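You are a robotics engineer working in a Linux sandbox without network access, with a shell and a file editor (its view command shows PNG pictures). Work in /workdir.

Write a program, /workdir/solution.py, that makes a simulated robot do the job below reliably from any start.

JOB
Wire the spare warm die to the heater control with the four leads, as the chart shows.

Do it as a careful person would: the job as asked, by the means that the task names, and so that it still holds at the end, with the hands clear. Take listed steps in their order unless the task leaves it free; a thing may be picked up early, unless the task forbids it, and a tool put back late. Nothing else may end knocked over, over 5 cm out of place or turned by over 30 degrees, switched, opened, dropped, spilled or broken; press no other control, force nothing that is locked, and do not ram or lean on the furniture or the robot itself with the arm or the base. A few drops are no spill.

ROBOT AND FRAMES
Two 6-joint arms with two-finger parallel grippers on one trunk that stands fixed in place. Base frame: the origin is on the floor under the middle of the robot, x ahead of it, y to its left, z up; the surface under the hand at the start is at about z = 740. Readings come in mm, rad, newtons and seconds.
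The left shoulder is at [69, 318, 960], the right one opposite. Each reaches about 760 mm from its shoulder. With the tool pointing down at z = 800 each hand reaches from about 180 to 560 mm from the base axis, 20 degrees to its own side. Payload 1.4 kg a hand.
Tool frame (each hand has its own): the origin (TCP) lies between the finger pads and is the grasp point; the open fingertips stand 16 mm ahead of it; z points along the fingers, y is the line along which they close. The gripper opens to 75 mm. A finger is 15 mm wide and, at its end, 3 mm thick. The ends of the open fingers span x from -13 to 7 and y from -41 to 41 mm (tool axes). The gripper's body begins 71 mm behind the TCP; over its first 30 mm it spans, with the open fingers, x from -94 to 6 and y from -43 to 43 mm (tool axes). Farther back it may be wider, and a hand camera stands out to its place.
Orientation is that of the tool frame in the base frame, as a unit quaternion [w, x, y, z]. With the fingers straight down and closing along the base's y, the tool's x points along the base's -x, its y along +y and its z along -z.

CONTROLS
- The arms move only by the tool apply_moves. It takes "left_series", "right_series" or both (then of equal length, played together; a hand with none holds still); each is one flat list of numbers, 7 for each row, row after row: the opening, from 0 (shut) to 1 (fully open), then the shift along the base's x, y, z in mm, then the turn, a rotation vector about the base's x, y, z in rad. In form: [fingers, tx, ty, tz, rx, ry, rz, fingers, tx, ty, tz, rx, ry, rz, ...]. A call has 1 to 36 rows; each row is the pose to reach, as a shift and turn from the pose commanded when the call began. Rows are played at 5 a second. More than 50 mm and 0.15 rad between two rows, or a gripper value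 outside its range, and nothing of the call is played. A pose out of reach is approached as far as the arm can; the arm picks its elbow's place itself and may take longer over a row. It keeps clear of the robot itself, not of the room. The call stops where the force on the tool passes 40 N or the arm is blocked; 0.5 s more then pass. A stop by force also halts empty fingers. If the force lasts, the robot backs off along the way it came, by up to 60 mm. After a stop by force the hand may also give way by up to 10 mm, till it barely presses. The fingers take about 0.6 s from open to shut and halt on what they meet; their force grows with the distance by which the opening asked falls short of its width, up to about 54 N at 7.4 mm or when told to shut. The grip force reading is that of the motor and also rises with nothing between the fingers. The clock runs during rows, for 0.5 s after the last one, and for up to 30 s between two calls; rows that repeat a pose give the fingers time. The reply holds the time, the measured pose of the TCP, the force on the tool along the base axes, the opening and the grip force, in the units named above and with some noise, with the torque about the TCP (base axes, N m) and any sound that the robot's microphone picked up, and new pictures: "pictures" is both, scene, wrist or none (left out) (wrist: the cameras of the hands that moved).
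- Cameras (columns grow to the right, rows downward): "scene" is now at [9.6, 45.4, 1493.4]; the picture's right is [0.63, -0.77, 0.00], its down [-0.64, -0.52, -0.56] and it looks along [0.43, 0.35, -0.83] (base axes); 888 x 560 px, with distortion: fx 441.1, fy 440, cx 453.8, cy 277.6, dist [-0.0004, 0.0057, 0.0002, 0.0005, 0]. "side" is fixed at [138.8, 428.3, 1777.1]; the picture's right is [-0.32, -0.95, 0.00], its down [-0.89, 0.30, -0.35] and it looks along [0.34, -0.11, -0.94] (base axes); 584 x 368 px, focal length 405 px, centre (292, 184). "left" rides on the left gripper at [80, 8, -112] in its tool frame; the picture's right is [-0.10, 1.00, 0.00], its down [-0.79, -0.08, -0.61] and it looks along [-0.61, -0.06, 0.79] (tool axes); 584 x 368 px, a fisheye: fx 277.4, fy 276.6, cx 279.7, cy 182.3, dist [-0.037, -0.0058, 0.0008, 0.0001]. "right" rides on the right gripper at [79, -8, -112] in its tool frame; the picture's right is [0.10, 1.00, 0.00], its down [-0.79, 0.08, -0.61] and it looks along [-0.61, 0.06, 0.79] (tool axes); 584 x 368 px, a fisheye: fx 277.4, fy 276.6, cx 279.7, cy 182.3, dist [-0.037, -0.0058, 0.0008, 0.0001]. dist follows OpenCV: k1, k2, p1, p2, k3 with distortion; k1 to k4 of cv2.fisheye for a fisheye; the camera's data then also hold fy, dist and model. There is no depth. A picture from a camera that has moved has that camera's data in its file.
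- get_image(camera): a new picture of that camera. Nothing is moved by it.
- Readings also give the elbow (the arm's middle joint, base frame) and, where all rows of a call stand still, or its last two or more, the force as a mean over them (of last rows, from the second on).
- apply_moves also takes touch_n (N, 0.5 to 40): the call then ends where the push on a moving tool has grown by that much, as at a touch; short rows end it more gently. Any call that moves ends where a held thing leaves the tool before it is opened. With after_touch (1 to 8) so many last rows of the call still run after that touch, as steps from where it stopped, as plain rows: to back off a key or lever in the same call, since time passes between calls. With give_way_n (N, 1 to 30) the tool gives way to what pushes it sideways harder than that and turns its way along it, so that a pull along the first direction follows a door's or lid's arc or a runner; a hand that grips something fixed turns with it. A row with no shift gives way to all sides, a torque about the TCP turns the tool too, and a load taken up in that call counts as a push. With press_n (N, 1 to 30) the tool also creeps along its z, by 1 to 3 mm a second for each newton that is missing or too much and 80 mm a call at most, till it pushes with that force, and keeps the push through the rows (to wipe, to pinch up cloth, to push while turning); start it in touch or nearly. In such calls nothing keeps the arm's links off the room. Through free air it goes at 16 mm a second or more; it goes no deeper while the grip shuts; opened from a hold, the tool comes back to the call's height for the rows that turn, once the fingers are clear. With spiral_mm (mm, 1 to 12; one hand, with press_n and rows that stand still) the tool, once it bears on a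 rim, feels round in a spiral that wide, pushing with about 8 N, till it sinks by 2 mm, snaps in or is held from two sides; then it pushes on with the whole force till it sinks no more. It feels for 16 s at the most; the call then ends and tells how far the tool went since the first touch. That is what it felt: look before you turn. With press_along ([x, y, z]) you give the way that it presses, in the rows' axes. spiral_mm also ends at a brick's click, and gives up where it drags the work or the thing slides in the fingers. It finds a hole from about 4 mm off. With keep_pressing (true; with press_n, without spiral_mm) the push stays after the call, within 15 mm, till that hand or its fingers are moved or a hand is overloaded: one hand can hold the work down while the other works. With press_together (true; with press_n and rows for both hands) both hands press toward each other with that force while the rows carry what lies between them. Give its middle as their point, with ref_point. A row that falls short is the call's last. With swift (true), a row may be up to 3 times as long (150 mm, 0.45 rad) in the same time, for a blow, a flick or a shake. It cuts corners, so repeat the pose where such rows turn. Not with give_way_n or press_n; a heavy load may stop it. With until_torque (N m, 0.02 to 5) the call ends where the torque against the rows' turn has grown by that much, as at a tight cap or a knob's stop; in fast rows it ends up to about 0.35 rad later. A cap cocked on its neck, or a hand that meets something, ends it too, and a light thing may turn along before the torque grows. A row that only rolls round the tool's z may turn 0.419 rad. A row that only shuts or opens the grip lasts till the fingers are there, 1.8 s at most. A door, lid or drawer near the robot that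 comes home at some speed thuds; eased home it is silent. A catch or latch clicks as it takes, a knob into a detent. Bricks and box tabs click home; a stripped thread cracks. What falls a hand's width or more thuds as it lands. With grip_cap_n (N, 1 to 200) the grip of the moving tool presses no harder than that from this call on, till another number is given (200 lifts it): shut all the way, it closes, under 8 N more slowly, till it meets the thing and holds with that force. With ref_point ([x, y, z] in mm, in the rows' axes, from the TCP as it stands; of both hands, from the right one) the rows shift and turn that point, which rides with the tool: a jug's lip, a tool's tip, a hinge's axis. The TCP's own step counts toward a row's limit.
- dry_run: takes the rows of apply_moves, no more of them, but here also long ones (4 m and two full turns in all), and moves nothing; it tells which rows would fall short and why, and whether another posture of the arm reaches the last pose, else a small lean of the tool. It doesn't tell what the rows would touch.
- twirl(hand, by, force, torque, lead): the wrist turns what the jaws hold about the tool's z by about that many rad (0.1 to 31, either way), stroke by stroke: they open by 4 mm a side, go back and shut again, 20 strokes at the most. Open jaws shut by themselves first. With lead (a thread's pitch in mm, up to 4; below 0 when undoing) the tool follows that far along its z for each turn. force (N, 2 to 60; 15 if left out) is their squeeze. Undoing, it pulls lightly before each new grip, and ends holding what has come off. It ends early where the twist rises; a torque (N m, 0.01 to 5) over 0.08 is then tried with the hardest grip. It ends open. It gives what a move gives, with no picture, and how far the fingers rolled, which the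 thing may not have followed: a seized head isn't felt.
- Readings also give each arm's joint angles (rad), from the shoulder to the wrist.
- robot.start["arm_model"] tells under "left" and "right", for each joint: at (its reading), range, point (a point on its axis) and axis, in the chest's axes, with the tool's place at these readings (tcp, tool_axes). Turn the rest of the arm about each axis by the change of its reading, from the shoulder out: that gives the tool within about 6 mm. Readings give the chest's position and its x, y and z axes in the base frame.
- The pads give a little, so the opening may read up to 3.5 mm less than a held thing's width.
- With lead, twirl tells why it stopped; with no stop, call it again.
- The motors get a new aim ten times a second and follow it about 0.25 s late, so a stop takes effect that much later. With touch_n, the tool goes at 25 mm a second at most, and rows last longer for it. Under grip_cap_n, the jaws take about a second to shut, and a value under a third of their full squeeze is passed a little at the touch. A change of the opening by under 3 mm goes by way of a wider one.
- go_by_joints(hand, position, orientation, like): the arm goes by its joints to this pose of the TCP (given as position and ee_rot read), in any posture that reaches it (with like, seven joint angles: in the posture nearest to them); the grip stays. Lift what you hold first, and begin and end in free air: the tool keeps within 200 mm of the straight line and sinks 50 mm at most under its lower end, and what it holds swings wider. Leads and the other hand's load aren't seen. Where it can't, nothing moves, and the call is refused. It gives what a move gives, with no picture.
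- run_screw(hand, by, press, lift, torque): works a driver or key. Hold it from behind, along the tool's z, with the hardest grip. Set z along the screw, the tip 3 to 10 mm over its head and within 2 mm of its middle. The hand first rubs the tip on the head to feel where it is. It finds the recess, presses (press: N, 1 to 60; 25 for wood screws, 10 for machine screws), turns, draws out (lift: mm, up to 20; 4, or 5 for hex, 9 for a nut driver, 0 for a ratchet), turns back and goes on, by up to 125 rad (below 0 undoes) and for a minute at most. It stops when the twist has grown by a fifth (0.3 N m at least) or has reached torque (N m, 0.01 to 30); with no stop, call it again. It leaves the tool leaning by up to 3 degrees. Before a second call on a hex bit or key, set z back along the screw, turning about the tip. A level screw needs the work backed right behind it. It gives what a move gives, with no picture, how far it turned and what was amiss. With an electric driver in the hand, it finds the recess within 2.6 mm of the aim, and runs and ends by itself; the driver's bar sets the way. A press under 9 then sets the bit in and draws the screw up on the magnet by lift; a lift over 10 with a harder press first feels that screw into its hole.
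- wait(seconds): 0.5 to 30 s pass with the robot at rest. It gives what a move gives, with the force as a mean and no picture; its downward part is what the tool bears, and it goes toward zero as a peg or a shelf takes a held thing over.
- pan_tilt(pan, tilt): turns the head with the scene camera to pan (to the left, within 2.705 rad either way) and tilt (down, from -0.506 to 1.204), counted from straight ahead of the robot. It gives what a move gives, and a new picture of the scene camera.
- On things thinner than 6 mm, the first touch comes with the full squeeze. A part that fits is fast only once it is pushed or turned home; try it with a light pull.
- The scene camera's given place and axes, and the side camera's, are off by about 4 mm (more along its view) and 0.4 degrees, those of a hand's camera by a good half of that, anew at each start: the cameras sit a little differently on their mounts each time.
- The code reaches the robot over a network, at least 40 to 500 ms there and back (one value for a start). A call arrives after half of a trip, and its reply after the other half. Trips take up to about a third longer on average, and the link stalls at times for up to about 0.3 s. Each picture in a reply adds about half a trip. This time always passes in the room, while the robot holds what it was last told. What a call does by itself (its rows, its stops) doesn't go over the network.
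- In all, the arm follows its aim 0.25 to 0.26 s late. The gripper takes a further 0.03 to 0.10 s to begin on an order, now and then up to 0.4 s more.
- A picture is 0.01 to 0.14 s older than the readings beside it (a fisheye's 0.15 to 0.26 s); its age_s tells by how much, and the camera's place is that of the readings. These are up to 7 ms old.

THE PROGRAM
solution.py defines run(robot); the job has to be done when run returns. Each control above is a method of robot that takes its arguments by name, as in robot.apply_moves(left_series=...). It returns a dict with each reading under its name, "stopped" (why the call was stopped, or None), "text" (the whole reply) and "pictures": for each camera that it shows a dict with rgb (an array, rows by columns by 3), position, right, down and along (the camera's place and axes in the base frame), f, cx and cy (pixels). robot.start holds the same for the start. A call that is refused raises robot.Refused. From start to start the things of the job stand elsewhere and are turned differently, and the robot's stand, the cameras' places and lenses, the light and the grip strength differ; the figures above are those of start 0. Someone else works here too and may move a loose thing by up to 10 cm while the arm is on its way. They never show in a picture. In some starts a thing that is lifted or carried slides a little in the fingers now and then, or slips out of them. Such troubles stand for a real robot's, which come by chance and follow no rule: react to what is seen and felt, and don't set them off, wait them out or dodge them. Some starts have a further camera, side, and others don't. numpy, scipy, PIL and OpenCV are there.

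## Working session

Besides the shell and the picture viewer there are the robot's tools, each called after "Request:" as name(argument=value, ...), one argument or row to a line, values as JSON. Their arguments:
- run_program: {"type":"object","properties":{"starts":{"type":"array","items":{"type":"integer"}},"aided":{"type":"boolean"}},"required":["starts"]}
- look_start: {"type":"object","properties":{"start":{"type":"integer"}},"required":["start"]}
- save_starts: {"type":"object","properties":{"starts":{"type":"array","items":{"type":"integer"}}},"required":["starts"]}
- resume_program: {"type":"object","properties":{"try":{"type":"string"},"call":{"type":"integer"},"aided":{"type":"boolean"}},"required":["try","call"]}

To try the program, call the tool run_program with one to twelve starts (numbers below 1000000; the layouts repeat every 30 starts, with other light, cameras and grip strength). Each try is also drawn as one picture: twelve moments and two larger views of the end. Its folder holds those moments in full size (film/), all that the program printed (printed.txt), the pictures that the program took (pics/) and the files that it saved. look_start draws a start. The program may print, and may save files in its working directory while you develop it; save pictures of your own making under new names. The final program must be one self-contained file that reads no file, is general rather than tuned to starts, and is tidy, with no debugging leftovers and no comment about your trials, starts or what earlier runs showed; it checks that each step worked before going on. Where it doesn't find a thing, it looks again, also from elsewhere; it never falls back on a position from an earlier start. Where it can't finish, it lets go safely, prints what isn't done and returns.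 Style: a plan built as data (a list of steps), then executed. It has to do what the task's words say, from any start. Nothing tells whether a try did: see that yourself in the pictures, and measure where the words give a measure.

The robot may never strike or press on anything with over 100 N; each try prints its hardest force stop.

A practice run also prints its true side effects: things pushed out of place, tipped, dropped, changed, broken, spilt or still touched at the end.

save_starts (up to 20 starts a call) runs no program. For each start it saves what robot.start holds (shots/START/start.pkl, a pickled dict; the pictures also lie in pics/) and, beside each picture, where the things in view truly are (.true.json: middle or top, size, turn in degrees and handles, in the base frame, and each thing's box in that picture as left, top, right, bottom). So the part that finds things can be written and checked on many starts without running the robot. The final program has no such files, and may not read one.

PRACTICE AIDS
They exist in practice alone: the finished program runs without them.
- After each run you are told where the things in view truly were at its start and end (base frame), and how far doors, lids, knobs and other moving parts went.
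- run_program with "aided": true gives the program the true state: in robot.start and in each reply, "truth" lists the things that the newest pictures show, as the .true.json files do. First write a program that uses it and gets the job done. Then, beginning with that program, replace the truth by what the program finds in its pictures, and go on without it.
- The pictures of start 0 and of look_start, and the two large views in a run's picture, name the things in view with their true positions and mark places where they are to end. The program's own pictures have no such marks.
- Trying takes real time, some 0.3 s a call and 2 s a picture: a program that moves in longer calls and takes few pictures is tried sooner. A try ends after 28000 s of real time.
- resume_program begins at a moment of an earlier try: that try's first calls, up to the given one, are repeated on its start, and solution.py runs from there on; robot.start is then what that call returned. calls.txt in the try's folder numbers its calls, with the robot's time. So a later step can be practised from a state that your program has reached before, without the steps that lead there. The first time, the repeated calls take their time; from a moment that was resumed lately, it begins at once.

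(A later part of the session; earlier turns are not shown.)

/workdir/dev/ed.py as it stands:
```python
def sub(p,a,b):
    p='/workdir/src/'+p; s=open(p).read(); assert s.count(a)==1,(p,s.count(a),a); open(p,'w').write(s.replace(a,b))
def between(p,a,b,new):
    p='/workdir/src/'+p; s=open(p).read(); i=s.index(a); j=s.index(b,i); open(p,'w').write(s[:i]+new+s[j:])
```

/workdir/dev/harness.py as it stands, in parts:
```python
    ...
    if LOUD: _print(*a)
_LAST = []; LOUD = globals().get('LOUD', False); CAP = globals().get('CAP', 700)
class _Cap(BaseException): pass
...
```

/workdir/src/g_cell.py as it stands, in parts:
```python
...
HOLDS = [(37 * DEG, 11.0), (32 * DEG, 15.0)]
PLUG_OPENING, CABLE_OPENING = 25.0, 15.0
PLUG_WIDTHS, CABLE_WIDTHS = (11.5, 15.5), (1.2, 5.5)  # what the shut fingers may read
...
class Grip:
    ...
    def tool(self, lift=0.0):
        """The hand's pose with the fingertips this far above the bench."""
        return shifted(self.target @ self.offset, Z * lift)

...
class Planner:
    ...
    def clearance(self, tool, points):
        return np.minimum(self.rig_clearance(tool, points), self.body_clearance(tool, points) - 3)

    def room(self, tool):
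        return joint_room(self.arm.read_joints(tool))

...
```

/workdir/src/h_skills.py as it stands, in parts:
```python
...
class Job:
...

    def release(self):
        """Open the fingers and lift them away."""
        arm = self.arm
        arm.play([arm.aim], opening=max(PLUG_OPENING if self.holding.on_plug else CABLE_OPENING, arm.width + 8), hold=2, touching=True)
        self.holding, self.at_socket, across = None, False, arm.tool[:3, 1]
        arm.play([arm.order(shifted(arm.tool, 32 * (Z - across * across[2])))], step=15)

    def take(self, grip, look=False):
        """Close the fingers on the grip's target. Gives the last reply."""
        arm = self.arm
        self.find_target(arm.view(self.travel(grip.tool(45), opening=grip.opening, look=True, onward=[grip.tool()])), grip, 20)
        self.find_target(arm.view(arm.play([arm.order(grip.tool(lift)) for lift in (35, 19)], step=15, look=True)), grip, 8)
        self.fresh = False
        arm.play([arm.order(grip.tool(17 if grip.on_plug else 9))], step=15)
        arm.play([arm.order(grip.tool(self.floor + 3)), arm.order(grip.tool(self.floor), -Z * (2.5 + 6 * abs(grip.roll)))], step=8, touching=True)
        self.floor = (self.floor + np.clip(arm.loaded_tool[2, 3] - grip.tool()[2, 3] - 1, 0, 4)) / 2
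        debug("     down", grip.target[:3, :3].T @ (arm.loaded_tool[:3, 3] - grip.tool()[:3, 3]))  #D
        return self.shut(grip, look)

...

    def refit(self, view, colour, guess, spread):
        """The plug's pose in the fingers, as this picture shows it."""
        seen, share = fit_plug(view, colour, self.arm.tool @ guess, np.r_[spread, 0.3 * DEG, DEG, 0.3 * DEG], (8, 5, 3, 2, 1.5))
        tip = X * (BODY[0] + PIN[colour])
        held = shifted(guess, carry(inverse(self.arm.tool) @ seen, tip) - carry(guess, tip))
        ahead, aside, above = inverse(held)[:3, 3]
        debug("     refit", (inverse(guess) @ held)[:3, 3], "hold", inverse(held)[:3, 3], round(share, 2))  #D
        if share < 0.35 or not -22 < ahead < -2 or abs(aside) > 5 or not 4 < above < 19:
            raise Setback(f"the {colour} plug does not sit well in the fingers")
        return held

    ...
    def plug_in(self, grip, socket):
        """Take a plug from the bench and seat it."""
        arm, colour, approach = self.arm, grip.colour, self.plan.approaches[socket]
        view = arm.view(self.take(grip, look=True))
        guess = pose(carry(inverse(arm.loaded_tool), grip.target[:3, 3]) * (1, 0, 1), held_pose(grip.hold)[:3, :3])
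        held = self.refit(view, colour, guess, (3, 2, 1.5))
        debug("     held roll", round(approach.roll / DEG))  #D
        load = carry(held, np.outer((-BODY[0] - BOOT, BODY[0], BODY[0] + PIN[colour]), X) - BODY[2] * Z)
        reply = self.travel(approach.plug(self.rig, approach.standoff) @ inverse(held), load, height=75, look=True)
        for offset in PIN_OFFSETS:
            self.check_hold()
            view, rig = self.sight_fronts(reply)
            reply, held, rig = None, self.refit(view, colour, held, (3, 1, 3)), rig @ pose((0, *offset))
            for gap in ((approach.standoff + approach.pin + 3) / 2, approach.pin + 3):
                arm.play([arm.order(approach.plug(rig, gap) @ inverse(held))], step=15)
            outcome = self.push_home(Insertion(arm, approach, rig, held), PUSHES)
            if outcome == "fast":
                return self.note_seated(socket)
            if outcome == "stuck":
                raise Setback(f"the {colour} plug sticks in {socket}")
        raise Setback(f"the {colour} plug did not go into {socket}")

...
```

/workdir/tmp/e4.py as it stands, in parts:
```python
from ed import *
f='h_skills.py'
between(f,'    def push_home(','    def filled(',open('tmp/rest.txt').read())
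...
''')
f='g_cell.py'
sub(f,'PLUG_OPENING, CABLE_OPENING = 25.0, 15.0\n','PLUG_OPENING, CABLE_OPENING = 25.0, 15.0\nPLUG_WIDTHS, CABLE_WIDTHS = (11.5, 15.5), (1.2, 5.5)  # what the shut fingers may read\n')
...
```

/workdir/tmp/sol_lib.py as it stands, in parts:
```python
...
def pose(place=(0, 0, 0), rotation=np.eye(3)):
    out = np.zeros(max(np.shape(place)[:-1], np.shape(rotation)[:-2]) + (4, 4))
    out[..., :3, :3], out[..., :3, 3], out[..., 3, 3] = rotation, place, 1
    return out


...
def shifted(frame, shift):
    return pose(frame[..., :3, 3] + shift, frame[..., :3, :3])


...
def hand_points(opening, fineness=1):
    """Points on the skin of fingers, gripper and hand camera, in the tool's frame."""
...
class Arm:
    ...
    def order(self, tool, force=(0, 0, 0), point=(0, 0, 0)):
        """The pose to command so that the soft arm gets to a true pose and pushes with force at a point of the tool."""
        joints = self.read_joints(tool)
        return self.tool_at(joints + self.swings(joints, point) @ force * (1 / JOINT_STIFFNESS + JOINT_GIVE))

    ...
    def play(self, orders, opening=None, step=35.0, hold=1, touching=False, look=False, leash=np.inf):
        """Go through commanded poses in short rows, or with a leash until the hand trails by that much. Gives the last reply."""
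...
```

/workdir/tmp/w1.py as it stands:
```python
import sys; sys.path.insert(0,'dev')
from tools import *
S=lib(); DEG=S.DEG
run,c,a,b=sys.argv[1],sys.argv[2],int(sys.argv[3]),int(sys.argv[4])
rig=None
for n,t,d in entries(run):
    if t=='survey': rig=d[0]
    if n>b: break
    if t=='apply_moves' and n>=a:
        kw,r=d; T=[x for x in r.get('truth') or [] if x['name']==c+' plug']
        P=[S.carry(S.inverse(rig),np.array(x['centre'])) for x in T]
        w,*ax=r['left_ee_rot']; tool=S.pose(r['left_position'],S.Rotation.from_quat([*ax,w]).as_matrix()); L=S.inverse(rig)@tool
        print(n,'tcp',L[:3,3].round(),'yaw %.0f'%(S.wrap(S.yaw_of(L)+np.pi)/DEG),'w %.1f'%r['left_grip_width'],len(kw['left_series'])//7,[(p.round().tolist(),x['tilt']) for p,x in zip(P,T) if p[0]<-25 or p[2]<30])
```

View /workdir/runs/030_start25/film.png

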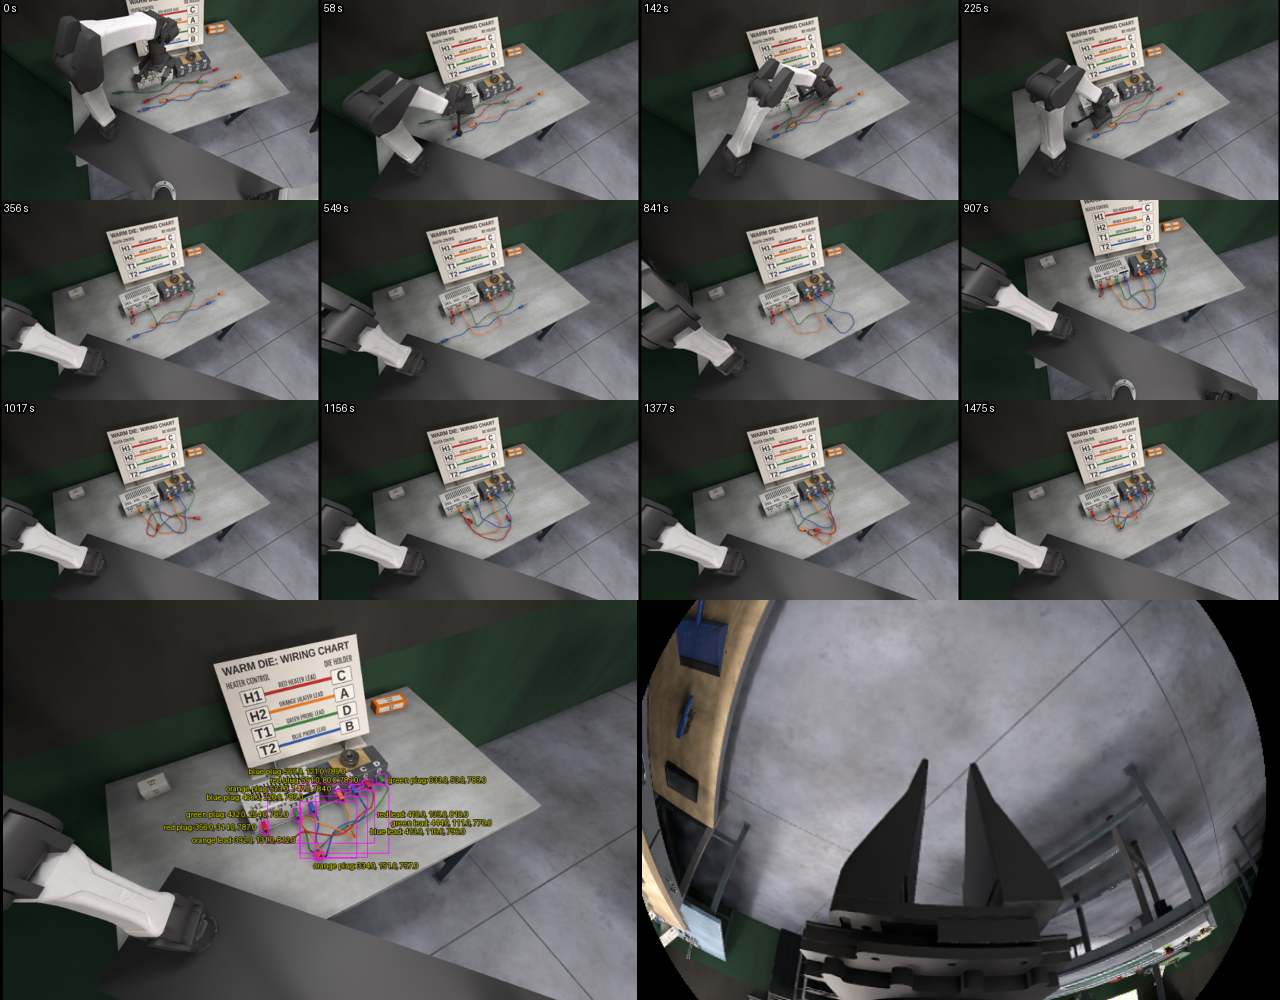

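```bash
cd /workdir; for r in runs/029* runs/026*; do echo $r $(grep -h "refit\| held " $r/debug.txt | grep -v "held roll" | sed 's/ roll.*//' | awk '{print $NF}' | tr '\n' ' '); done; grep -h "refit" runs/029*/debug.txt | sed 's/.*refit//' | awk 'NR<=64' | paste - - | cut -c1-150
```

```text
runs/029_start15 0.68 0.95 1.0 1.0 0.9 1.0 0.68 1.0 0.92 0.95 0.82 0.92 0.9 1.0 1.0 1.0
runs/029_start16 0.9 1.0 0.85 0.98 0.9 1.0 0.98 0.98 0.92 0.88 0.79 0.95 1.0 0.98 0.9 0.88
runs/029_start19 0.95 0.98 1.0 1.0 1.0 0.98 0.82 1.0 0.76 1.0 0.92 0.98 0.58 0.97 0.95 1.0
runs/029_start25 0.78 1.0 0.68 1.0 1.0 1.0 0.63 0.9 0.84 0.97 0.92 1.0 1.0 1.0
runs/026_start15 0.92 1.0 0.54 0.95 0.88 0.95 0.92 0.97 0.92 1.0 0.85 1.0 0.71 0.74 0.5 1.0 0.95 1.0 0.95 0.98
runs/026_start3 0.83 0.95 0.95 0.95 0.97 0.9 0.97 0.87 0.97 0.79 0.97 0.89 0.84 0.92 1.0 0.74 0.84 0.95 0.97
runs/026_start4 0.79 1.0 0.95 0.95 0.79 0.95 0.68 0.98 0.9 0.75 0.76 0.76 0.95 0.95 0.93 0.95 0.95 0.85
runs/026_start5 0.93 1.0 0.81 0.98 0.81 0.95 0.93 1.0 0.85 0.95 one one one one 0.92 0.97 0.83 0.86 one one one one one one 0.98 1.0
 [2.3 0.1 2. ] hold [-15.4  -0.1  11.1] 0.68	 [ 0.6 -1.1  0.7] hold [-16.    1.   10.4] 0.95
 [-1.6 -0.8  2.5] hold [-8.8  0.8  8.4] 1.0	 [-0.6  0.5 -0.3] hold [-8.2  0.2  8.7] 1.0
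 [-1.  -0.8  3.9] hold [-10.8   0.8  11.4] 0.9	 [-2.1  0.3  0.7] hold [-8.7  0.5 10.7] 1.0
 [ 4.4 -0.3  0.2] hold [-16.6   0.3   9.7] 0.68	 [ 1.  -0.8  0.1] hold [-17.6   1.1   9.6] 1.0
 [-1.4 -0.6 -0.8] hold [-11.4   0.6  11.4] 0.92	 [-0.1  0.   0.3] hold [-11.3   0.6  11.1] 0.95
 [ 4.6  0.2 -0.3] hold [-17.5  -0.2   9.4] 0.82	 [ 1.  -0.9 -0.7] hold [-18.5   0.8  10.1] 0.92
 [ 0.7 -0.6  0.6] hold [-11.5   0.6   9.8] 0.9	 [-1.1 -0.1 -0.1] hold [-10.4   0.6   9.9] 1.0
 [-0.5 -0.2  0.5] hold [-10.9   0.2   9.6] 1.0	 [-1.2 -0.5 -0.6] hold [-9.7  0.7 10.2] 1.0
 [-0.2 -0.1  0.7] hold [-11.2   0.1  10.7] 0.9	 [-0.7 -0.6  1.3] hold [-10.5   0.7   9.4] 1.0
 [-1.2 -1.   0.7] hold [-10.1   1.   11.7] 0.85	 [0.3 0.1 1.8] hold [-10.4   0.9   9.9] 0.98
 [-1.2 -0.2  4. ] hold [-8.9  0.2 11.4] 0.9	 [-1.5 -0.3  1.9] hold [-7.4  0.5  9.5] 1.0
 [-1.4 -0.3  1.5] hold [-10.1   0.3  10. ] 0.98	 [ 2.3 -0.7 -0.5] hold [-12.4   1.   10.5] 0.98
 [-4.1 -0.8  0.9] hold [-7.2  0.8 11.8] 0.92	 [-0.4  0.2  0.5] hold [-6.8  0.6 11.3] 0.88
 [ 2.5 -0.3  0.2] hold [-15.6   0.3  12.1] 0.79	 [-4.5 -0.6  1.8] hold [-11.1   0.9  10.3] 0.95
 [-4.  -0.9  5. ] hold [-7.8  0.9 12.3] 1.0	 [ 0.5 -0.3 -0.9] hold [-8.3  1.2 13.1] 0.98
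 [-3.1 -0.7 -0.1] hold [-7.6  0.7 12.7] 0.9	 [-2.1 -0.1  1.3] hold [-5.6  0.8 11.4] 0.88
 [0. 0. 3.] hold [-11.3  -0.   11.6] 0.95	 [ 0.9 -0.8 -0.8] hold [-12.2   0.8  12.4] 0.98
 [ 2.6 -0.9 -0.3] hold [-13.9   0.9  11.9] 1.0	 [-0.4 -0.1  0.1] hold [-13.5   1.   11.8] 1.0
 [-3.4 -0.1 -0.4] hold [-8.4  0.1 12.8] 1.0	 [-1.1 -0.9 -0.4] hold [-7.3  0.9 13.2] 0.98
 [ 0.6 -1.   0.6] hold [-13.1   1.   11.3] 0.82	 [ 0.6  0.2 -0.1] hold [-13.7   0.8  11.4] 1.0
 [ 2.7 -0.9 -0.7] hold [-14.4   0.9  11.1] 0.76	 [ 0.5  0.2 -0.1] hold [-14.8   0.7  11.2] 1.0
 [ 1.7 -0.6  2.8] hold [-14.5   0.6  13.2] 0.92	 [0.2 0.1 0.2] hold [-14.8   0.6  13. ] 0.98
 [ 1.1 -0.5 -0.5] hold [-15.3   0.5  10.8] 0.58	 [ 3.2 -0.3 -0.8] hold [-18.4   0.8  11.6] 0.97
 [-1.  -0.7  1.6] hold [-10.3   0.7  11.6] 0.95	 [-0.5  0.  -0. ] hold [-9.8  0.7 11.6] 1.0
 [-1.7  0.1  2.2] hold [-8.9 -0.1 10.6] 0.78	 [-0.3  0.3 -0.2] hold [-8.5 -0.4 10.8] 1.0
 [-0.8  1.3  0.6] hold [-12.7  -1.3  10.3] 0.68	 [ 1.2 -0.8 -0.1] hold [-13.9  -0.5  10.5] 1.0
 [-5.3  0.7  1.9] hold [-7.  -0.7 10.3] 1.0	 [ 2.4 -0.1 -0.6] hold [-9.4 -0.6 10.9] 1.0
 [-0.2  1.3  1.9] hold [-13.1  -1.3   9.7] 0.63	 [-1.8 -0.8  0.1] hold [-11.3  -0.6   9.6] 0.9
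 [4.1 0.3 1.7] hold [-16.   -0.3  11. ] 0.84	 [-0.8  0.1 -0.4] hold [-15.1  -0.4  11.4] 0.97
 [1.5 0.9 1.2] hold [-14.1  -0.9   9.6] 0.92	 [ 2.6 -0.5 -0.7] hold [-16.7  -0.4  10.2] 1.0
 [0.4 0.5 1.5] hold [-12.   -0.5  11. ] 1.0	 [-0.2  0.1 -1. ] hold [-11.8  -0.7  12. ] 1.0
```

```bash
cd /workdir; cat > tmp/e5.py <<'EOF'
from ed import *
f='h_skills.py'
between(f,'    def release(','    def take(','''    def release(self):
        """Open the fingers and lift them away; over the bench, spread them so that no cable stays caught between them."""
        arm, over_bench = self.arm, not self.at_socket
        arm.play([arm.aim], opening=max(PLUG_OPENING if self.holding.on_plug else CABLE_OPENING, arm.width + 8), hold=2, touching=True)
        self.holding, self.at_socket, across = None, False, arm.tool[:3, 1]
        arm.play([arm.order(shifted(arm.tool, 32 * (Z - across * across[2])))], step=15)
        ways = shifted(arm.tool, np.outer((0, 25), Z))
        if over_bench and self.plan.clearance(ways, hand_points(WIDE_OPENING)).min() > 5 and self.plan.room(ways).min() > 0.04:
            arm.play(arm.order(ways[1:]), opening=WIDE_OPENING, step=8)

''')
sub('g_cell.py','PLUG_OPENING, CABLE_OPENING = 25.0, 15.0','PLUG_OPENING, CABLE_OPENING, WIDE_OPENING = 25.0, 15.0, 45.0')
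sub(f,'def refit(self, view, colour, guess, spread):','def refit(self, view, colour, guess, spread, least_share):')
sub(f,'if share < 0.35 or not -22','if share < least_share or not -22')
sub(f,'guess, (3, 2, 1.5))','guess, (3, 2, 1.5), 0.35)')
sub(f,'''            reply, held, rig = None, self.refit(view, colour, held, (3, 1, 3)), rig @ pose((0, *offset))
''','''            held = self.refit(view, colour, held, (3, 1, 3), 0.65 if self.plan.daring < 3 else 0.45)
            reply, rig = None, rig @ pose((0, *offset))
''')
EOF
PYTHONPATH=dev python3 tmp/e5.py; sed -i "s/'CAP', 700/'CAP', 1000/" dev/harness.py; dev/mk.sh
```

```text
built
```

Request:
run_program(
  starts=[96,97,98,99,100,101],
  aided=true,
)

```text
start 96: the program ran to its end; ended at 686 s after 384 calls; force stops 0; side effects: none; picture: runs/031_start96/film.png
truly, at the start (base frame, mm): red lead middle [474.0, 293.0, 743.0]; red plug middle [517.0, 528.0, 747.0], turned 119.0 degrees; red plug middle [434.0, 56.0, 747.0], turned -147.0 degrees; orange lead middle [393.0, 191.0, 743.0]; orange plug middle [364.0, 428.0, 747.0], turned 124.0 degrees; orange plug middle [424.0, -47.0, 747.0], turned -122.0 degrees; green lead middle [513.0, 393.0, 743.0]; green plug middle [539.0, 642.0, 747.0], turned 124.0 degrees; green plug middle [517.0, 143.0, 747.0], turned 113.0 degrees; blue lead middle [511.0, 485.0, 744.0]; blue plug middle [506.0, 735.0, 747.0], turned 103.0 degrees; blue plug middle [526.0, 236.0, 747.0], turned -53.0 degrees
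truly, at the end (base frame, mm): red lead middle [434.0, 347.0, 759.0]; red plug middle [525.0, 520.0, 785.0], turned 157.0 degrees; red plug middle [525.0, 188.0, 785.0], turned -152.0 degrees; orange lead middle [406.0, 371.0, 758.0]; orange plug middle [525.0, 472.0, 784.0], turned 132.0 degrees; orange plug middle [524.0, 284.0, 783.0], turned 167.0 degrees; green lead middle [425.0, 290.0, 761.0]; green plug middle [535.0, 424.0, 785.0], turned -104.0 degrees; green plug middle [535.0, 140.0, 785.0], turned 104.0 degrees; blue lead middle [403.0, 322.0, 761.0]; blue plug middle [535.0, 376.0, 785.0], turned -96.0 degrees; blue plug middle [535.0, 236.0, 785.0], turned 140.0 degrees
All four leads are plugged in as the chart shows. calls 384 cpu 32

start 97: the program ran to its end; ended at 1911 s after 1001 calls; force stops 0; side effects: hl orange lead is still touched; hl blue lead is still touched; picture: runs/031_start97/film.png
truly, at the start (base frame, mm): red lead middle [422.0, 266.0, 743.0]; red plug middle [440.0, 504.0, 747.0], turned 121.0 degrees; red plug middle [405.0, 26.0, 747.0], turned -141.0 degrees; orange lead middle [469.0, 165.0, 743.0]; orange plug middle [515.0, 400.0, 747.0], turned 104.0 degrees; orange plug middle [424.0, -71.0, 747.0], turned -140.0 degrees; green lead middle [509.0, 273.0, 744.0]; green plug middle [525.0, 521.0, 747.0], turned -96.0 degrees; green plug middle [478.0, 23.0, 747.0], turned 38.0 degrees; blue lead middle [407.0, 426.0, 743.0]; blue plug middle [421.0, 676.0, 747.0], turned 64.0 degrees; blue plug middle [390.0, 177.0, 747.0], turned -75.0 degrees
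truly, at the end (base frame, mm): red lead middle [436.0, 350.0, 756.0]; red plug middle [524.0, 520.0, 784.0], turned 136.0 degrees; red plug middle [524.0, 188.0, 784.0], turned 175.0 degrees; orange lead middle [348.0, 267.0, 752.0]; orange plug middle [396.0, 307.0, 751.0], turned -55.0 degrees; orange plug middle [362.0, 290.0, 749.0], turned -94.0 degrees; green lead middle [430.0, 299.0, 764.0]; green plug middle [535.0, 424.0, 785.0], turned -96.0 degrees; green plug middle [535.0, 140.0, 785.0], turned 98.0 degrees; blue lead middle [408.0, 299.0, 766.0]; blue plug middle [535.0, 376.0, 785.0], turned 96.0 degrees; blue plug middle [535.0, 236.0, 785.0], turned 145.0 degrees
CAPPED calls 1001 cpu 121

start 98: the program ran to its end; ended at 1168 s after 579 calls; force stops 0; side effects: none; picture: runs/031_start98/film.png
truly, at the start (base frame, mm): red lead middle [532.0, 181.0, 743.0]; red plug middle [518.0, 423.0, 747.0], turned -74.0 degrees; red plug middle [596.0, -50.0, 747.0], turned 108.0 degrees; orange lead middle [336.0, 242.0, 743.0]; orange plug middle [360.0, 481.0, 747.0], turned 111.0 degrees; orange plug middle [314.0, 4.0, 747.0], turned -135.0 degrees; green lead middle [478.0, 397.0, 743.0]; green plug middle [458.0, 646.0, 747.0], turned 83.0 degrees; green plug middle [498.0, 147.0, 747.0], turned -80.0 degrees; blue lead middle [452.0, 277.0, 743.0]; blue plug middle [401.0, 522.0, 747.0], turned 79.0 degrees; blue plug middle [502.0, 32.0, 747.0], turned -59.0 degrees
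truly, at the end (base frame, mm): red lead middle [432.0, 345.0, 763.0]; red plug middle [525.0, 520.0, 785.0], turned 178.0 degrees; red plug middle [525.0, 188.0, 784.0], turned -167.0 degrees; orange lead middle [407.0, 371.0, 760.0]; orange plug middle [525.0, 472.0, 785.0], turned 179.0 degrees; orange plug middle [525.0, 284.0, 785.0], turned -174.0 degrees; green lead middle [424.0, 298.0, 763.0]; green plug middle [535.0, 424.0, 785.0], turned -120.0 degrees; green plug middle [535.0, 140.0, 785.0], turned -44.0 degrees; blue lead middle [402.0, 323.0, 762.0]; blue plug middle [535.0, 376.0, 785.0], turned -168.0 degrees; blue plug middle [535.0, 236.0, 785.0], turned -101.0 degrees
All four leads are plugged in as the chart shows. calls 579 cpu 45

start 99: the program ran to its end; ended at 1176 s after 561 calls; force stops 0; side effects: none; picture: runs/031_start99/film.png
truly, at the start (base frame, mm): red lead middle [463.0, 397.0, 745.0]; red plug middle [446.0, 634.0, 747.0], turned -177.0 degrees; red plug middle [511.0, 163.0, 748.0], turned -160.0 degrees; orange lead middle [322.0, 390.0, 743.0]; orange plug middle [353.0, 628.0, 747.0], turned 110.0 degrees; orange plug middle [293.0, 152.0, 747.0], turned -136.0 degrees; green lead middle [485.0, 325.0, 744.0]; green plug middle [523.0, 567.0, 747.0], turned 29.0 degrees; green plug middle [475.0, 80.0, 747.0], turned -11.0 degrees; blue lead middle [365.0, 274.0, 743.0]; blue plug middle [376.0, 523.0, 747.0], turned 65.0 degrees; blue plug middle [352.0, 24.0, 747.0], turned -74.0 degrees
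truly, at the end (base frame, mm): red lead middle [446.0, 364.0, 766.0]; red plug middle [524.0, 520.0, 785.0], turned 108.0 degrees; red plug middle [524.0, 189.0, 785.0], turned -89.0 degrees; orange lead middle [413.0, 370.0, 765.0]; orange plug middle [524.0, 472.0, 785.0], turned 97.0 degrees; orange plug middle [524.0, 283.0, 785.0], turned 75.0 degrees; green lead middle [458.0, 294.0, 768.0]; green plug middle [535.0, 424.0, 785.0], turned 129.0 degrees; green plug middle [535.0, 140.0, 785.0], turned 96.0 degrees; blue lead middle [401.0, 307.0, 757.0]; blue plug middle [535.0, 376.0, 785.0], turned 94.0 degrees; blue plug middle [535.0, 236.0, 785.0], turned 177.0 degrees
All four leads are plugged in as the chart shows. calls 561 cpu 43

start 100: the program ran to its end; ended at 1968 s after 1001 calls; force stops 0; side effects: hl orange lead a is still touched; hl orange lead is still touched; picture: runs/031_start100/film.png
truly, at the start (base frame, mm): red lead middle [501.0, 412.0, 744.0]; red plug middle [537.0, 648.0, 747.0], turned 116.0 degrees; red plug middle [468.0, 174.0, 747.0], turned 72.0 degrees; orange lead middle [305.0, 296.0, 743.0]; orange plug middle [313.0, 535.0, 747.0], turned 115.0 degrees; orange plug middle [299.0, 56.0, 747.0], turned -131.0 degrees; green lead middle [477.0, 271.0, 750.0]; green plug middle [528.0, 516.0, 747.0], turned -9.0 degrees; green plug middle [441.0, 24.0, 747.0], turned -6.0 degrees; blue lead middle [406.0, 478.0, 743.0]; blue plug middle [429.0, 727.0, 747.0], turned 62.0 degrees; blue plug middle [380.0, 230.0, 747.0], turned -77.0 degrees
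truly, at the end (base frame, mm): red lead middle [439.0, 349.0, 768.0]; red plug middle [523.0, 520.0, 785.0], turned -95.0 degrees; red plug middle [524.0, 189.0, 785.0], turned 144.0 degrees; orange lead middle [468.0, 414.0, 768.0]; orange plug middle [519.0, 472.0, 786.0], turned 90.0 degrees; orange plug middle [498.0, 265.0, 747.0], turned -18.0 degrees; green lead middle [442.0, 276.0, 772.0]; green plug middle [534.0, 424.0, 785.0], turned -123.0 degrees; green plug middle [535.0, 140.0, 785.0], turned 90.0 degrees; blue lead middle [412.0, 315.0, 760.0]; blue plug middle [535.0, 376.0, 785.0], turned 107.0 degrees; blue plug middle [535.0, 236.0, 785.0], turned -117.0 degrees; wiring chart middle [791.0, 272.0, 903.0], turned -96.0 degrees
CAPPED calls 1001 cpu 94

start 101: the program ran to its end; ended at 908 s after 486 calls; force stops 0; side effects: none; picture: runs/031_start101/film.png
truly, at the start (base frame, mm): red lead middle [446.0, 414.0, 744.0]; red plug middle [449.0, 653.0, 747.0], turned -44.0 degrees; red plug middle [453.0, 174.0, 747.0], turned -91.0 degrees; orange lead middle [460.0, 185.0, 743.0]; orange plug middle [464.0, 425.0, 747.0], turned 116.0 degrees; orange plug middle [459.0, -55.0, 747.0], turned -129.0 degrees; green lead middle [521.0, 305.0, 743.0]; green plug middle [519.0, 555.0, 747.0], turned 78.0 degrees; green plug middle [521.0, 55.0, 747.0], turned -85.0 degrees; blue lead middle [435.0, 448.0, 743.0]; blue plug middle [489.0, 692.0, 747.0], turned 55.0 degrees; blue plug middle [379.0, 205.0, 747.0], turned -84.0 degrees
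truly, at the end (base frame, mm): red lead middle [434.0, 353.0, 758.0]; red plug middle [524.0, 520.0, 784.0], turned 147.0 degrees; red plug middle [524.0, 188.0, 784.0], turned 179.0 degrees; orange lead middle [411.0, 357.0, 759.0]; orange plug middle [524.0, 472.0, 785.0], turned 121.0 degrees; orange plug middle [524.0, 284.0, 785.0], turned 79.0 degrees; green lead middle [447.0, 314.0, 761.0]; green plug middle [534.0, 424.0, 785.0], turned 87.0 degrees; green plug middle [535.0, 140.0, 785.0], turned 95.0 degrees; blue lead middle [399.0, 304.0, 762.0]; blue plug middle [535.0, 376.0, 785.0], turned -178.0 degrees; blue plug middle [535.0, 236.0, 785.0], turned -177.0 degrees
All four leads are plugged in as the chart shows. calls 486 cpu 40
```

```bash
cd /workdir; python3 dev/sum.py 031 | sed 's/[0-9]*:risk[0-9]* //g; s/Could not plug in the //g; s/ lead: it is put off/ off/g'; python3 dev/maps.py 031_start97 30 620 4
```

```text
031_start100 36:P r>H1 * 64:<<red off>> 64:C g 82:P g>D 100:<<the green plug does not sit well in the fingers>> 111:P g>D * 149:C g 246:<<green off>> 246:P b>T2 * 287:C b 356:P b>B 363:<<the blue plug does not sit well in the fingers>> 371:P b>B * 404:P o>H2 * 440:P o>A * 480:P r>C * 514:C g 535:<<green off>> 535:C g 543:<<the green lead is not properly in the fingers>> 551:<<green off>> 551:C g 578:HEARD  thud 590:HEARD  pop 598:P g>T1 * 662:C o 730:M o 750:P o>H2 753:<<the orange lead is not where it was>> 756:P o>H2 759:<<the orange lead is not where it was>> 762:C o 785:<<orange off>> 785:M o 788:<<the orange lead is not where it was>> 792:C o 794:<<the orange lead is not where it was>> 797:C o 799:<<the orange lead is not where it was>> 802:M o 805:<<the orange lead is not where it was>> 809:C o 882:<<orange off>> 882:M o 903:C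 o 963:HEARD  pop 963:<<the orange lead is not properly in the fingers>> 977:P o>H2

031_start101 34:C g 41:<<the green lead is not properly in the fingers>> 48:C g 67:P g>D * 113:C g 139:P g>T1 147:<<the green plug does not sit well in the fingers>> 156:P g>T1 * 201:P o>A * 238:C o 248:<<the arm did not get where it was sent>> 256:C o 290:P o>H2 * 322:P r>C * 361:P r>H1 * 398:P b>B * 440:P b>T2 * 486:<<All four leads are plugged in as the chart shows.>>

031_start96 35:M g 71:P g>T1 * 104:P g>D * 159:P b>B * 199:P b>T2 * 240:P r>H1 * 273:P r>C * 312:P o>H2 * 347:P o>A * 384:<<All four leads are plugged in as the chart shows.>>

031_start97 37:M g 56:C g 72:P g>D * 109:C g 125:P g>T1 * 168:P o>A * 207:C o 226:P o>H2 233:<<the orange lead is not properly in the fingers>> 241:P o>H2 248:<<the orange lead is not properly in the fingers>> 256:C o 337:<<orange off>> 337:P r>C * 379:P r>H1 * 413:P b>T2 * 462:P b>B * 507:C o 562:P o>H2 569:<<the orange plug does not sit well in the fingers>> 577:C o 595:HEARD  pop 605:P o>A 620:<<the orange plug does not sit well in the fingers>> 632:P o>A * 664:<<orange off>> 664:C o 724:<<the orange lead is not where it was>> 728:C o 768:<<orange off>> 768:C o 772:<<the orange lead is not where it was>> 776:C o 779:<<the orange lead is not where it was>> 783:C o 811:<<the orange lead is not properly in the fingers>> 818:M o 824:HEARD  pop 851:C o 855:<<the orange lead is not where it was>> 860:C o 882:<<orange off>> 882:C o 921:P o>A 925:<<the orange lead is not where it was>> 929:P o>A 933:<<the orange lead is not where it was>> 937:P o>H2 940:<<the orange lead is not where it was>> 944:C o 951:<<the orange lead is not properly in the fingers>> 959:C o 980:P o>H2 984:<<the orange lead is not where it was>> 988:<<orange off>> 988:P o>H2 991:<<the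 orange lead is not where it was>> 995:C o

031_start98 34:C r 42:<<the red lead is not properly in the fingers>> 51:C r 59:<<the red lead is not properly in the fingers>> 66:C r 77:SLIP 77:<<the arm did not get where it was sent>> 83:P r>H1 * 112:C r 149:P r>C * 184:P g>T1 * 231:C g 291:P g>D 306:<<the green plug does not sit well in the fingers>> 317:P g>D * 356:P b>T2 * 400:P b>B * 435:P o>H2 * 480:P o>A * 579:<<All four leads are plugged in as the chart shows.>>

031_start99 34:M g 54:P g>D * 100:P g>T1 * 145:P r>H1 * 179:P r>C 197:<<the red plug does not sit well in the fingers>> 209:P r>C 217:<<the red lead is not properly in the fingers>> 225:P r>C 233:<<the red lead is not properly in the fingers>> 241:C r 259:P r>C 267:<<the red lead is not properly in the fingers>> 275:P r>C 283:<<the red lead is not properly in the fingers>> 291:C r 310:<<red off>> 310:P b>T2 * 352:P b>B * 393:P o>A * 434:P o>H2 * 468:C r 527:P r>C * 561:<<All four leads are plugged in as the chart shows.>>
```

View /workdir/tmp/a.png

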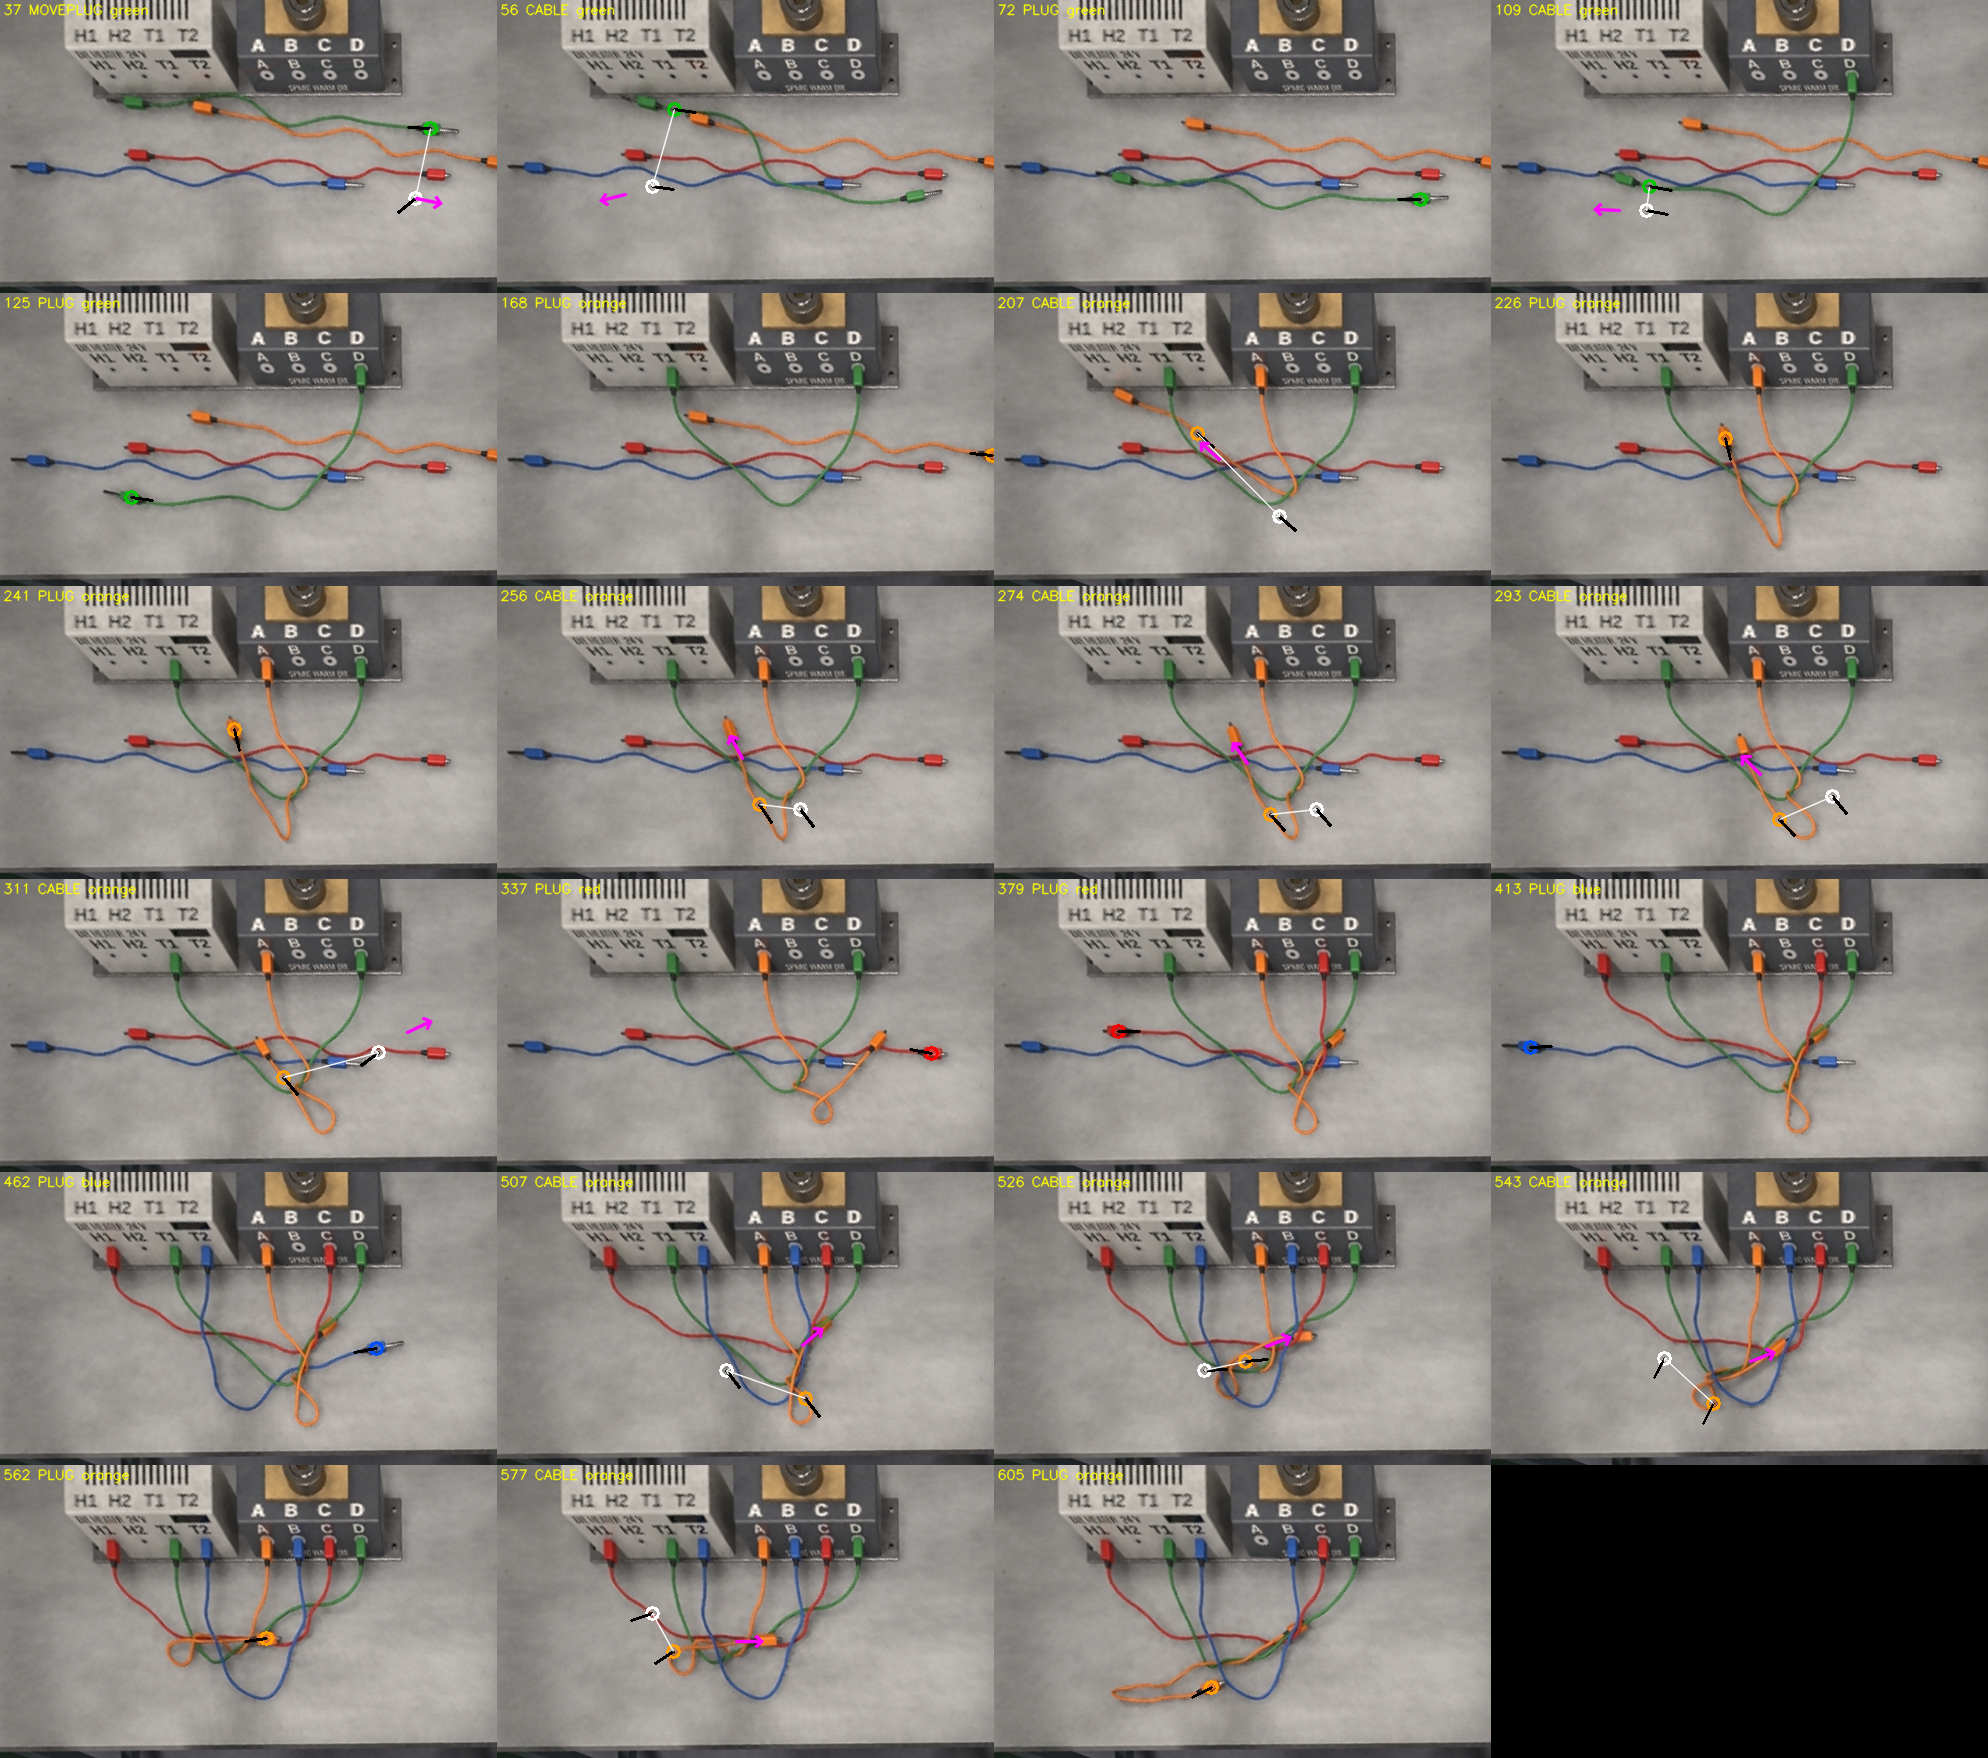

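```bash
cd /workdir; dev/seg 031_start97 226 250 140 | grep -v gap; dev/seg 031_start99 179 285 140 | grep -v "gap\|survey\|risk"; python3 tmp/w1.py 031_start97 orange 229 234 | cut -c1-130; cat tmp/q4.py
```

```text
[226] survey {'red': (2, 44), 'orange': (1, 50), 'green': (0, 43), 'blue': (2, 43)}
[226]   PLUG orange [-84.  21.  13.] -> H2 style 37 0 0 (0.0, 0.0)
[229]      fits [0.79, 0.93, 1.0]
[229]      plug seen [-1.3 -2.1  3.3] 4 1.19 1.0
[230]      fits [0.71, 0.77, 0.95]
[230]      plug seen [3.9 1.  1.6] 0 1.14 0.95
[232]      down [-2.9  0.8 -0.1]
[233]      shut 17.9
[233] PRINT Setback: the orange lead is not properly in the fingers
[241] survey {'red': (2, 43), 'orange': (1, 48), 'green': (0, 43), 'blue': (2, 43)}
[241]   PLUG orange [-82.  22.  13.] -> H2 style 37 0 0 (1.2, 1.2)
[244]      fits [0.82, 0.93, 1.0]
[244]      plug seen [-0.9 -2.7  2.1] 5 1.19 1.0
[245]      fits [0.6, 0.84, 1.0]
[245]      plug seen [1.4 1.1 1.9] -1 1.09 1.0
[247]      down [-3.2  0.1 -0.6]
[248]      shut 17.9
[248] PRINT Setback: the orange lead is not properly in the fingers
[179]   PLUG red [-119. -212.  -87.] -> C style 37 0 0 (0.0, 0.0)
[183]      fits [0.79, 0.77, 0.76]
[183]      plug seen [ -4.4 -12.8  -2.7] 5 0.85 0.79
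[184]      fits [0.8, 0.8, 0.79]
[184]      plug seen [ 0.9  2.9 -0.8] 0 0.9 0.8
[186]      down [ 0.1 -1.   4.5]
[187]      shut 13.1
[187]      refit [-6.  -0.2  3.5] hold [-5.   0.2 10.3] 0.67
[187]      held roll 0
[197]      refit [-5.5  0.2  0.7] hold [ 0.5 -0.   9.7] 1.0
[197] PRINT Setback: the red plug does not sit well in the fingers
[209]   PLUG red [-90. -78.   3.] -> C style 37 0 0 (0.0, 0.0)
[213]      fits [0.91, 0.98, 0.93]
[213]      plug seen [-5.3 -0.4  4.4] 6 1.04 0.91
[214]      fits [0.64, 0.47, 0.68]
[214]      plug seen [ 0.8 -0.1  4.4] -11 0.82 0.64
[216]      down [-5.9 -0.7 -0.9]
[217]      shut 18.1
[217] PRINT Setback: the red lead is not properly in the fingers
[225]   PLUG red [-89. -80.  -0.] -> C style 37 0 0 (1.2, 1.2)
[229]      fits [0.89, 0.96, 0.95]
[229]      plug seen [-4.  -0.6  4.5] 6 1.01 0.89
[230]      fits [0.55, 0.45, 0.51]
[230]      plug seen [-21.5  -4.3   9.5] 24 0.85 0.55
[232]      down [-7.   4.9 -2.4]
[233]      shut 2.7
[233] PRINT Setback: the red lead is not properly in the fingers
[241]   CABLE red [-140.   86.   86.] -> [-90. 180. 101.] expect [-129.  -52.  -57.] style 15 0 0 (1.1, 1.56, [264]) plugs [array([-94., -69
[243]      cable seen [-3.8  1.3] 0
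[244]      cable seen [-0.1 -1. ] 0
[246]      down [-0.1  1.   3. ]
[247]      shut 2.5
[251]      trail 16
[259]   PLUG red [-79. -45.   9.] -> C style 37 0 0 (0.0, 0.0)
[263]      fits [0.84, 0.98, 0.93]
[263]      plug seen [-3.9  0.   4.6] 6 1.04 0.84
[264]      fits [0.7, 1.0, 1.0]
[264]      plug seen [0.6 1.8 4.9] -2 0.99 1.0
[266]      down [-5.6  1.6 -1.8]
[267]      shut 18.2
[267] PRINT Setback: the red lead is not properly in the fingers
[275]   PLUG red [-77. -43.   6.] -> C style 37 0 0 (1.2, 1.2)
[279]      fits [0.82, 0.98, 0.95]
[279]      plug seen [-3.3 -0.9  2.9] 8 1.06 0.98
[280]      fits [0.65, 1.0, 1.0]
[280]      plug seen [-2.   0.8  4.7] 0 0.96 1.0
[282]      down [-5.6  1.6 -1.4]
[283]      shut 18.2
[283] PRINT Setback: the red lead is not properly in the fingers
229 tcp [-94.  15.  64.] yaw 17 w 24.7 16 [([-85.0, 14.0, 10.0], 90)]
230 tcp [-94.  12.  39.] yaw 20 w 24.7 5 [([-85.0, 14.0, 10.0], 90)]
231 tcp [-92.  12.  34.] yaw 20 w 24.7 2 [([-85.0, 14.0, 10.0], 90)]
232 tcp [-94.  13.  18.] yaw 21 w 24.7 6 [([-85.0, 14.0, 10.0], 90)]
233 tcp [-94.  13.  18.] yaw 21 w 17.9 6 [([-86.0, 15.0, 10.0], 90)]
234 tcp [-93.  14.  18.] yaw 21 w 17.9 2 [([-85.0, 15.0, 10.0], 90)]
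import sys; sys.path.insert(0,'dev')
from tools import *
run=sys.argv[1]; want=[int(a) for a in sys.argv[2:]]; ims=[]
for n,tag,d in entries(run):
    if n>max(want): break
    if tag in('apply_moves','get_image','pan_tilt') and n in want and d[1].get('pictures'):
        k,p=list(d[1]['pictures'].items())[0]; im=p['rgb'][:,:,::-1]; ims.append(label(cv2.resize(im,(666,420),interpolation=cv2.INTER_AREA if k=='scene' else cv2.INTER_CUBIC),str(n)))
sheet(ims,2 if len(ims)<=4 else 3)
```

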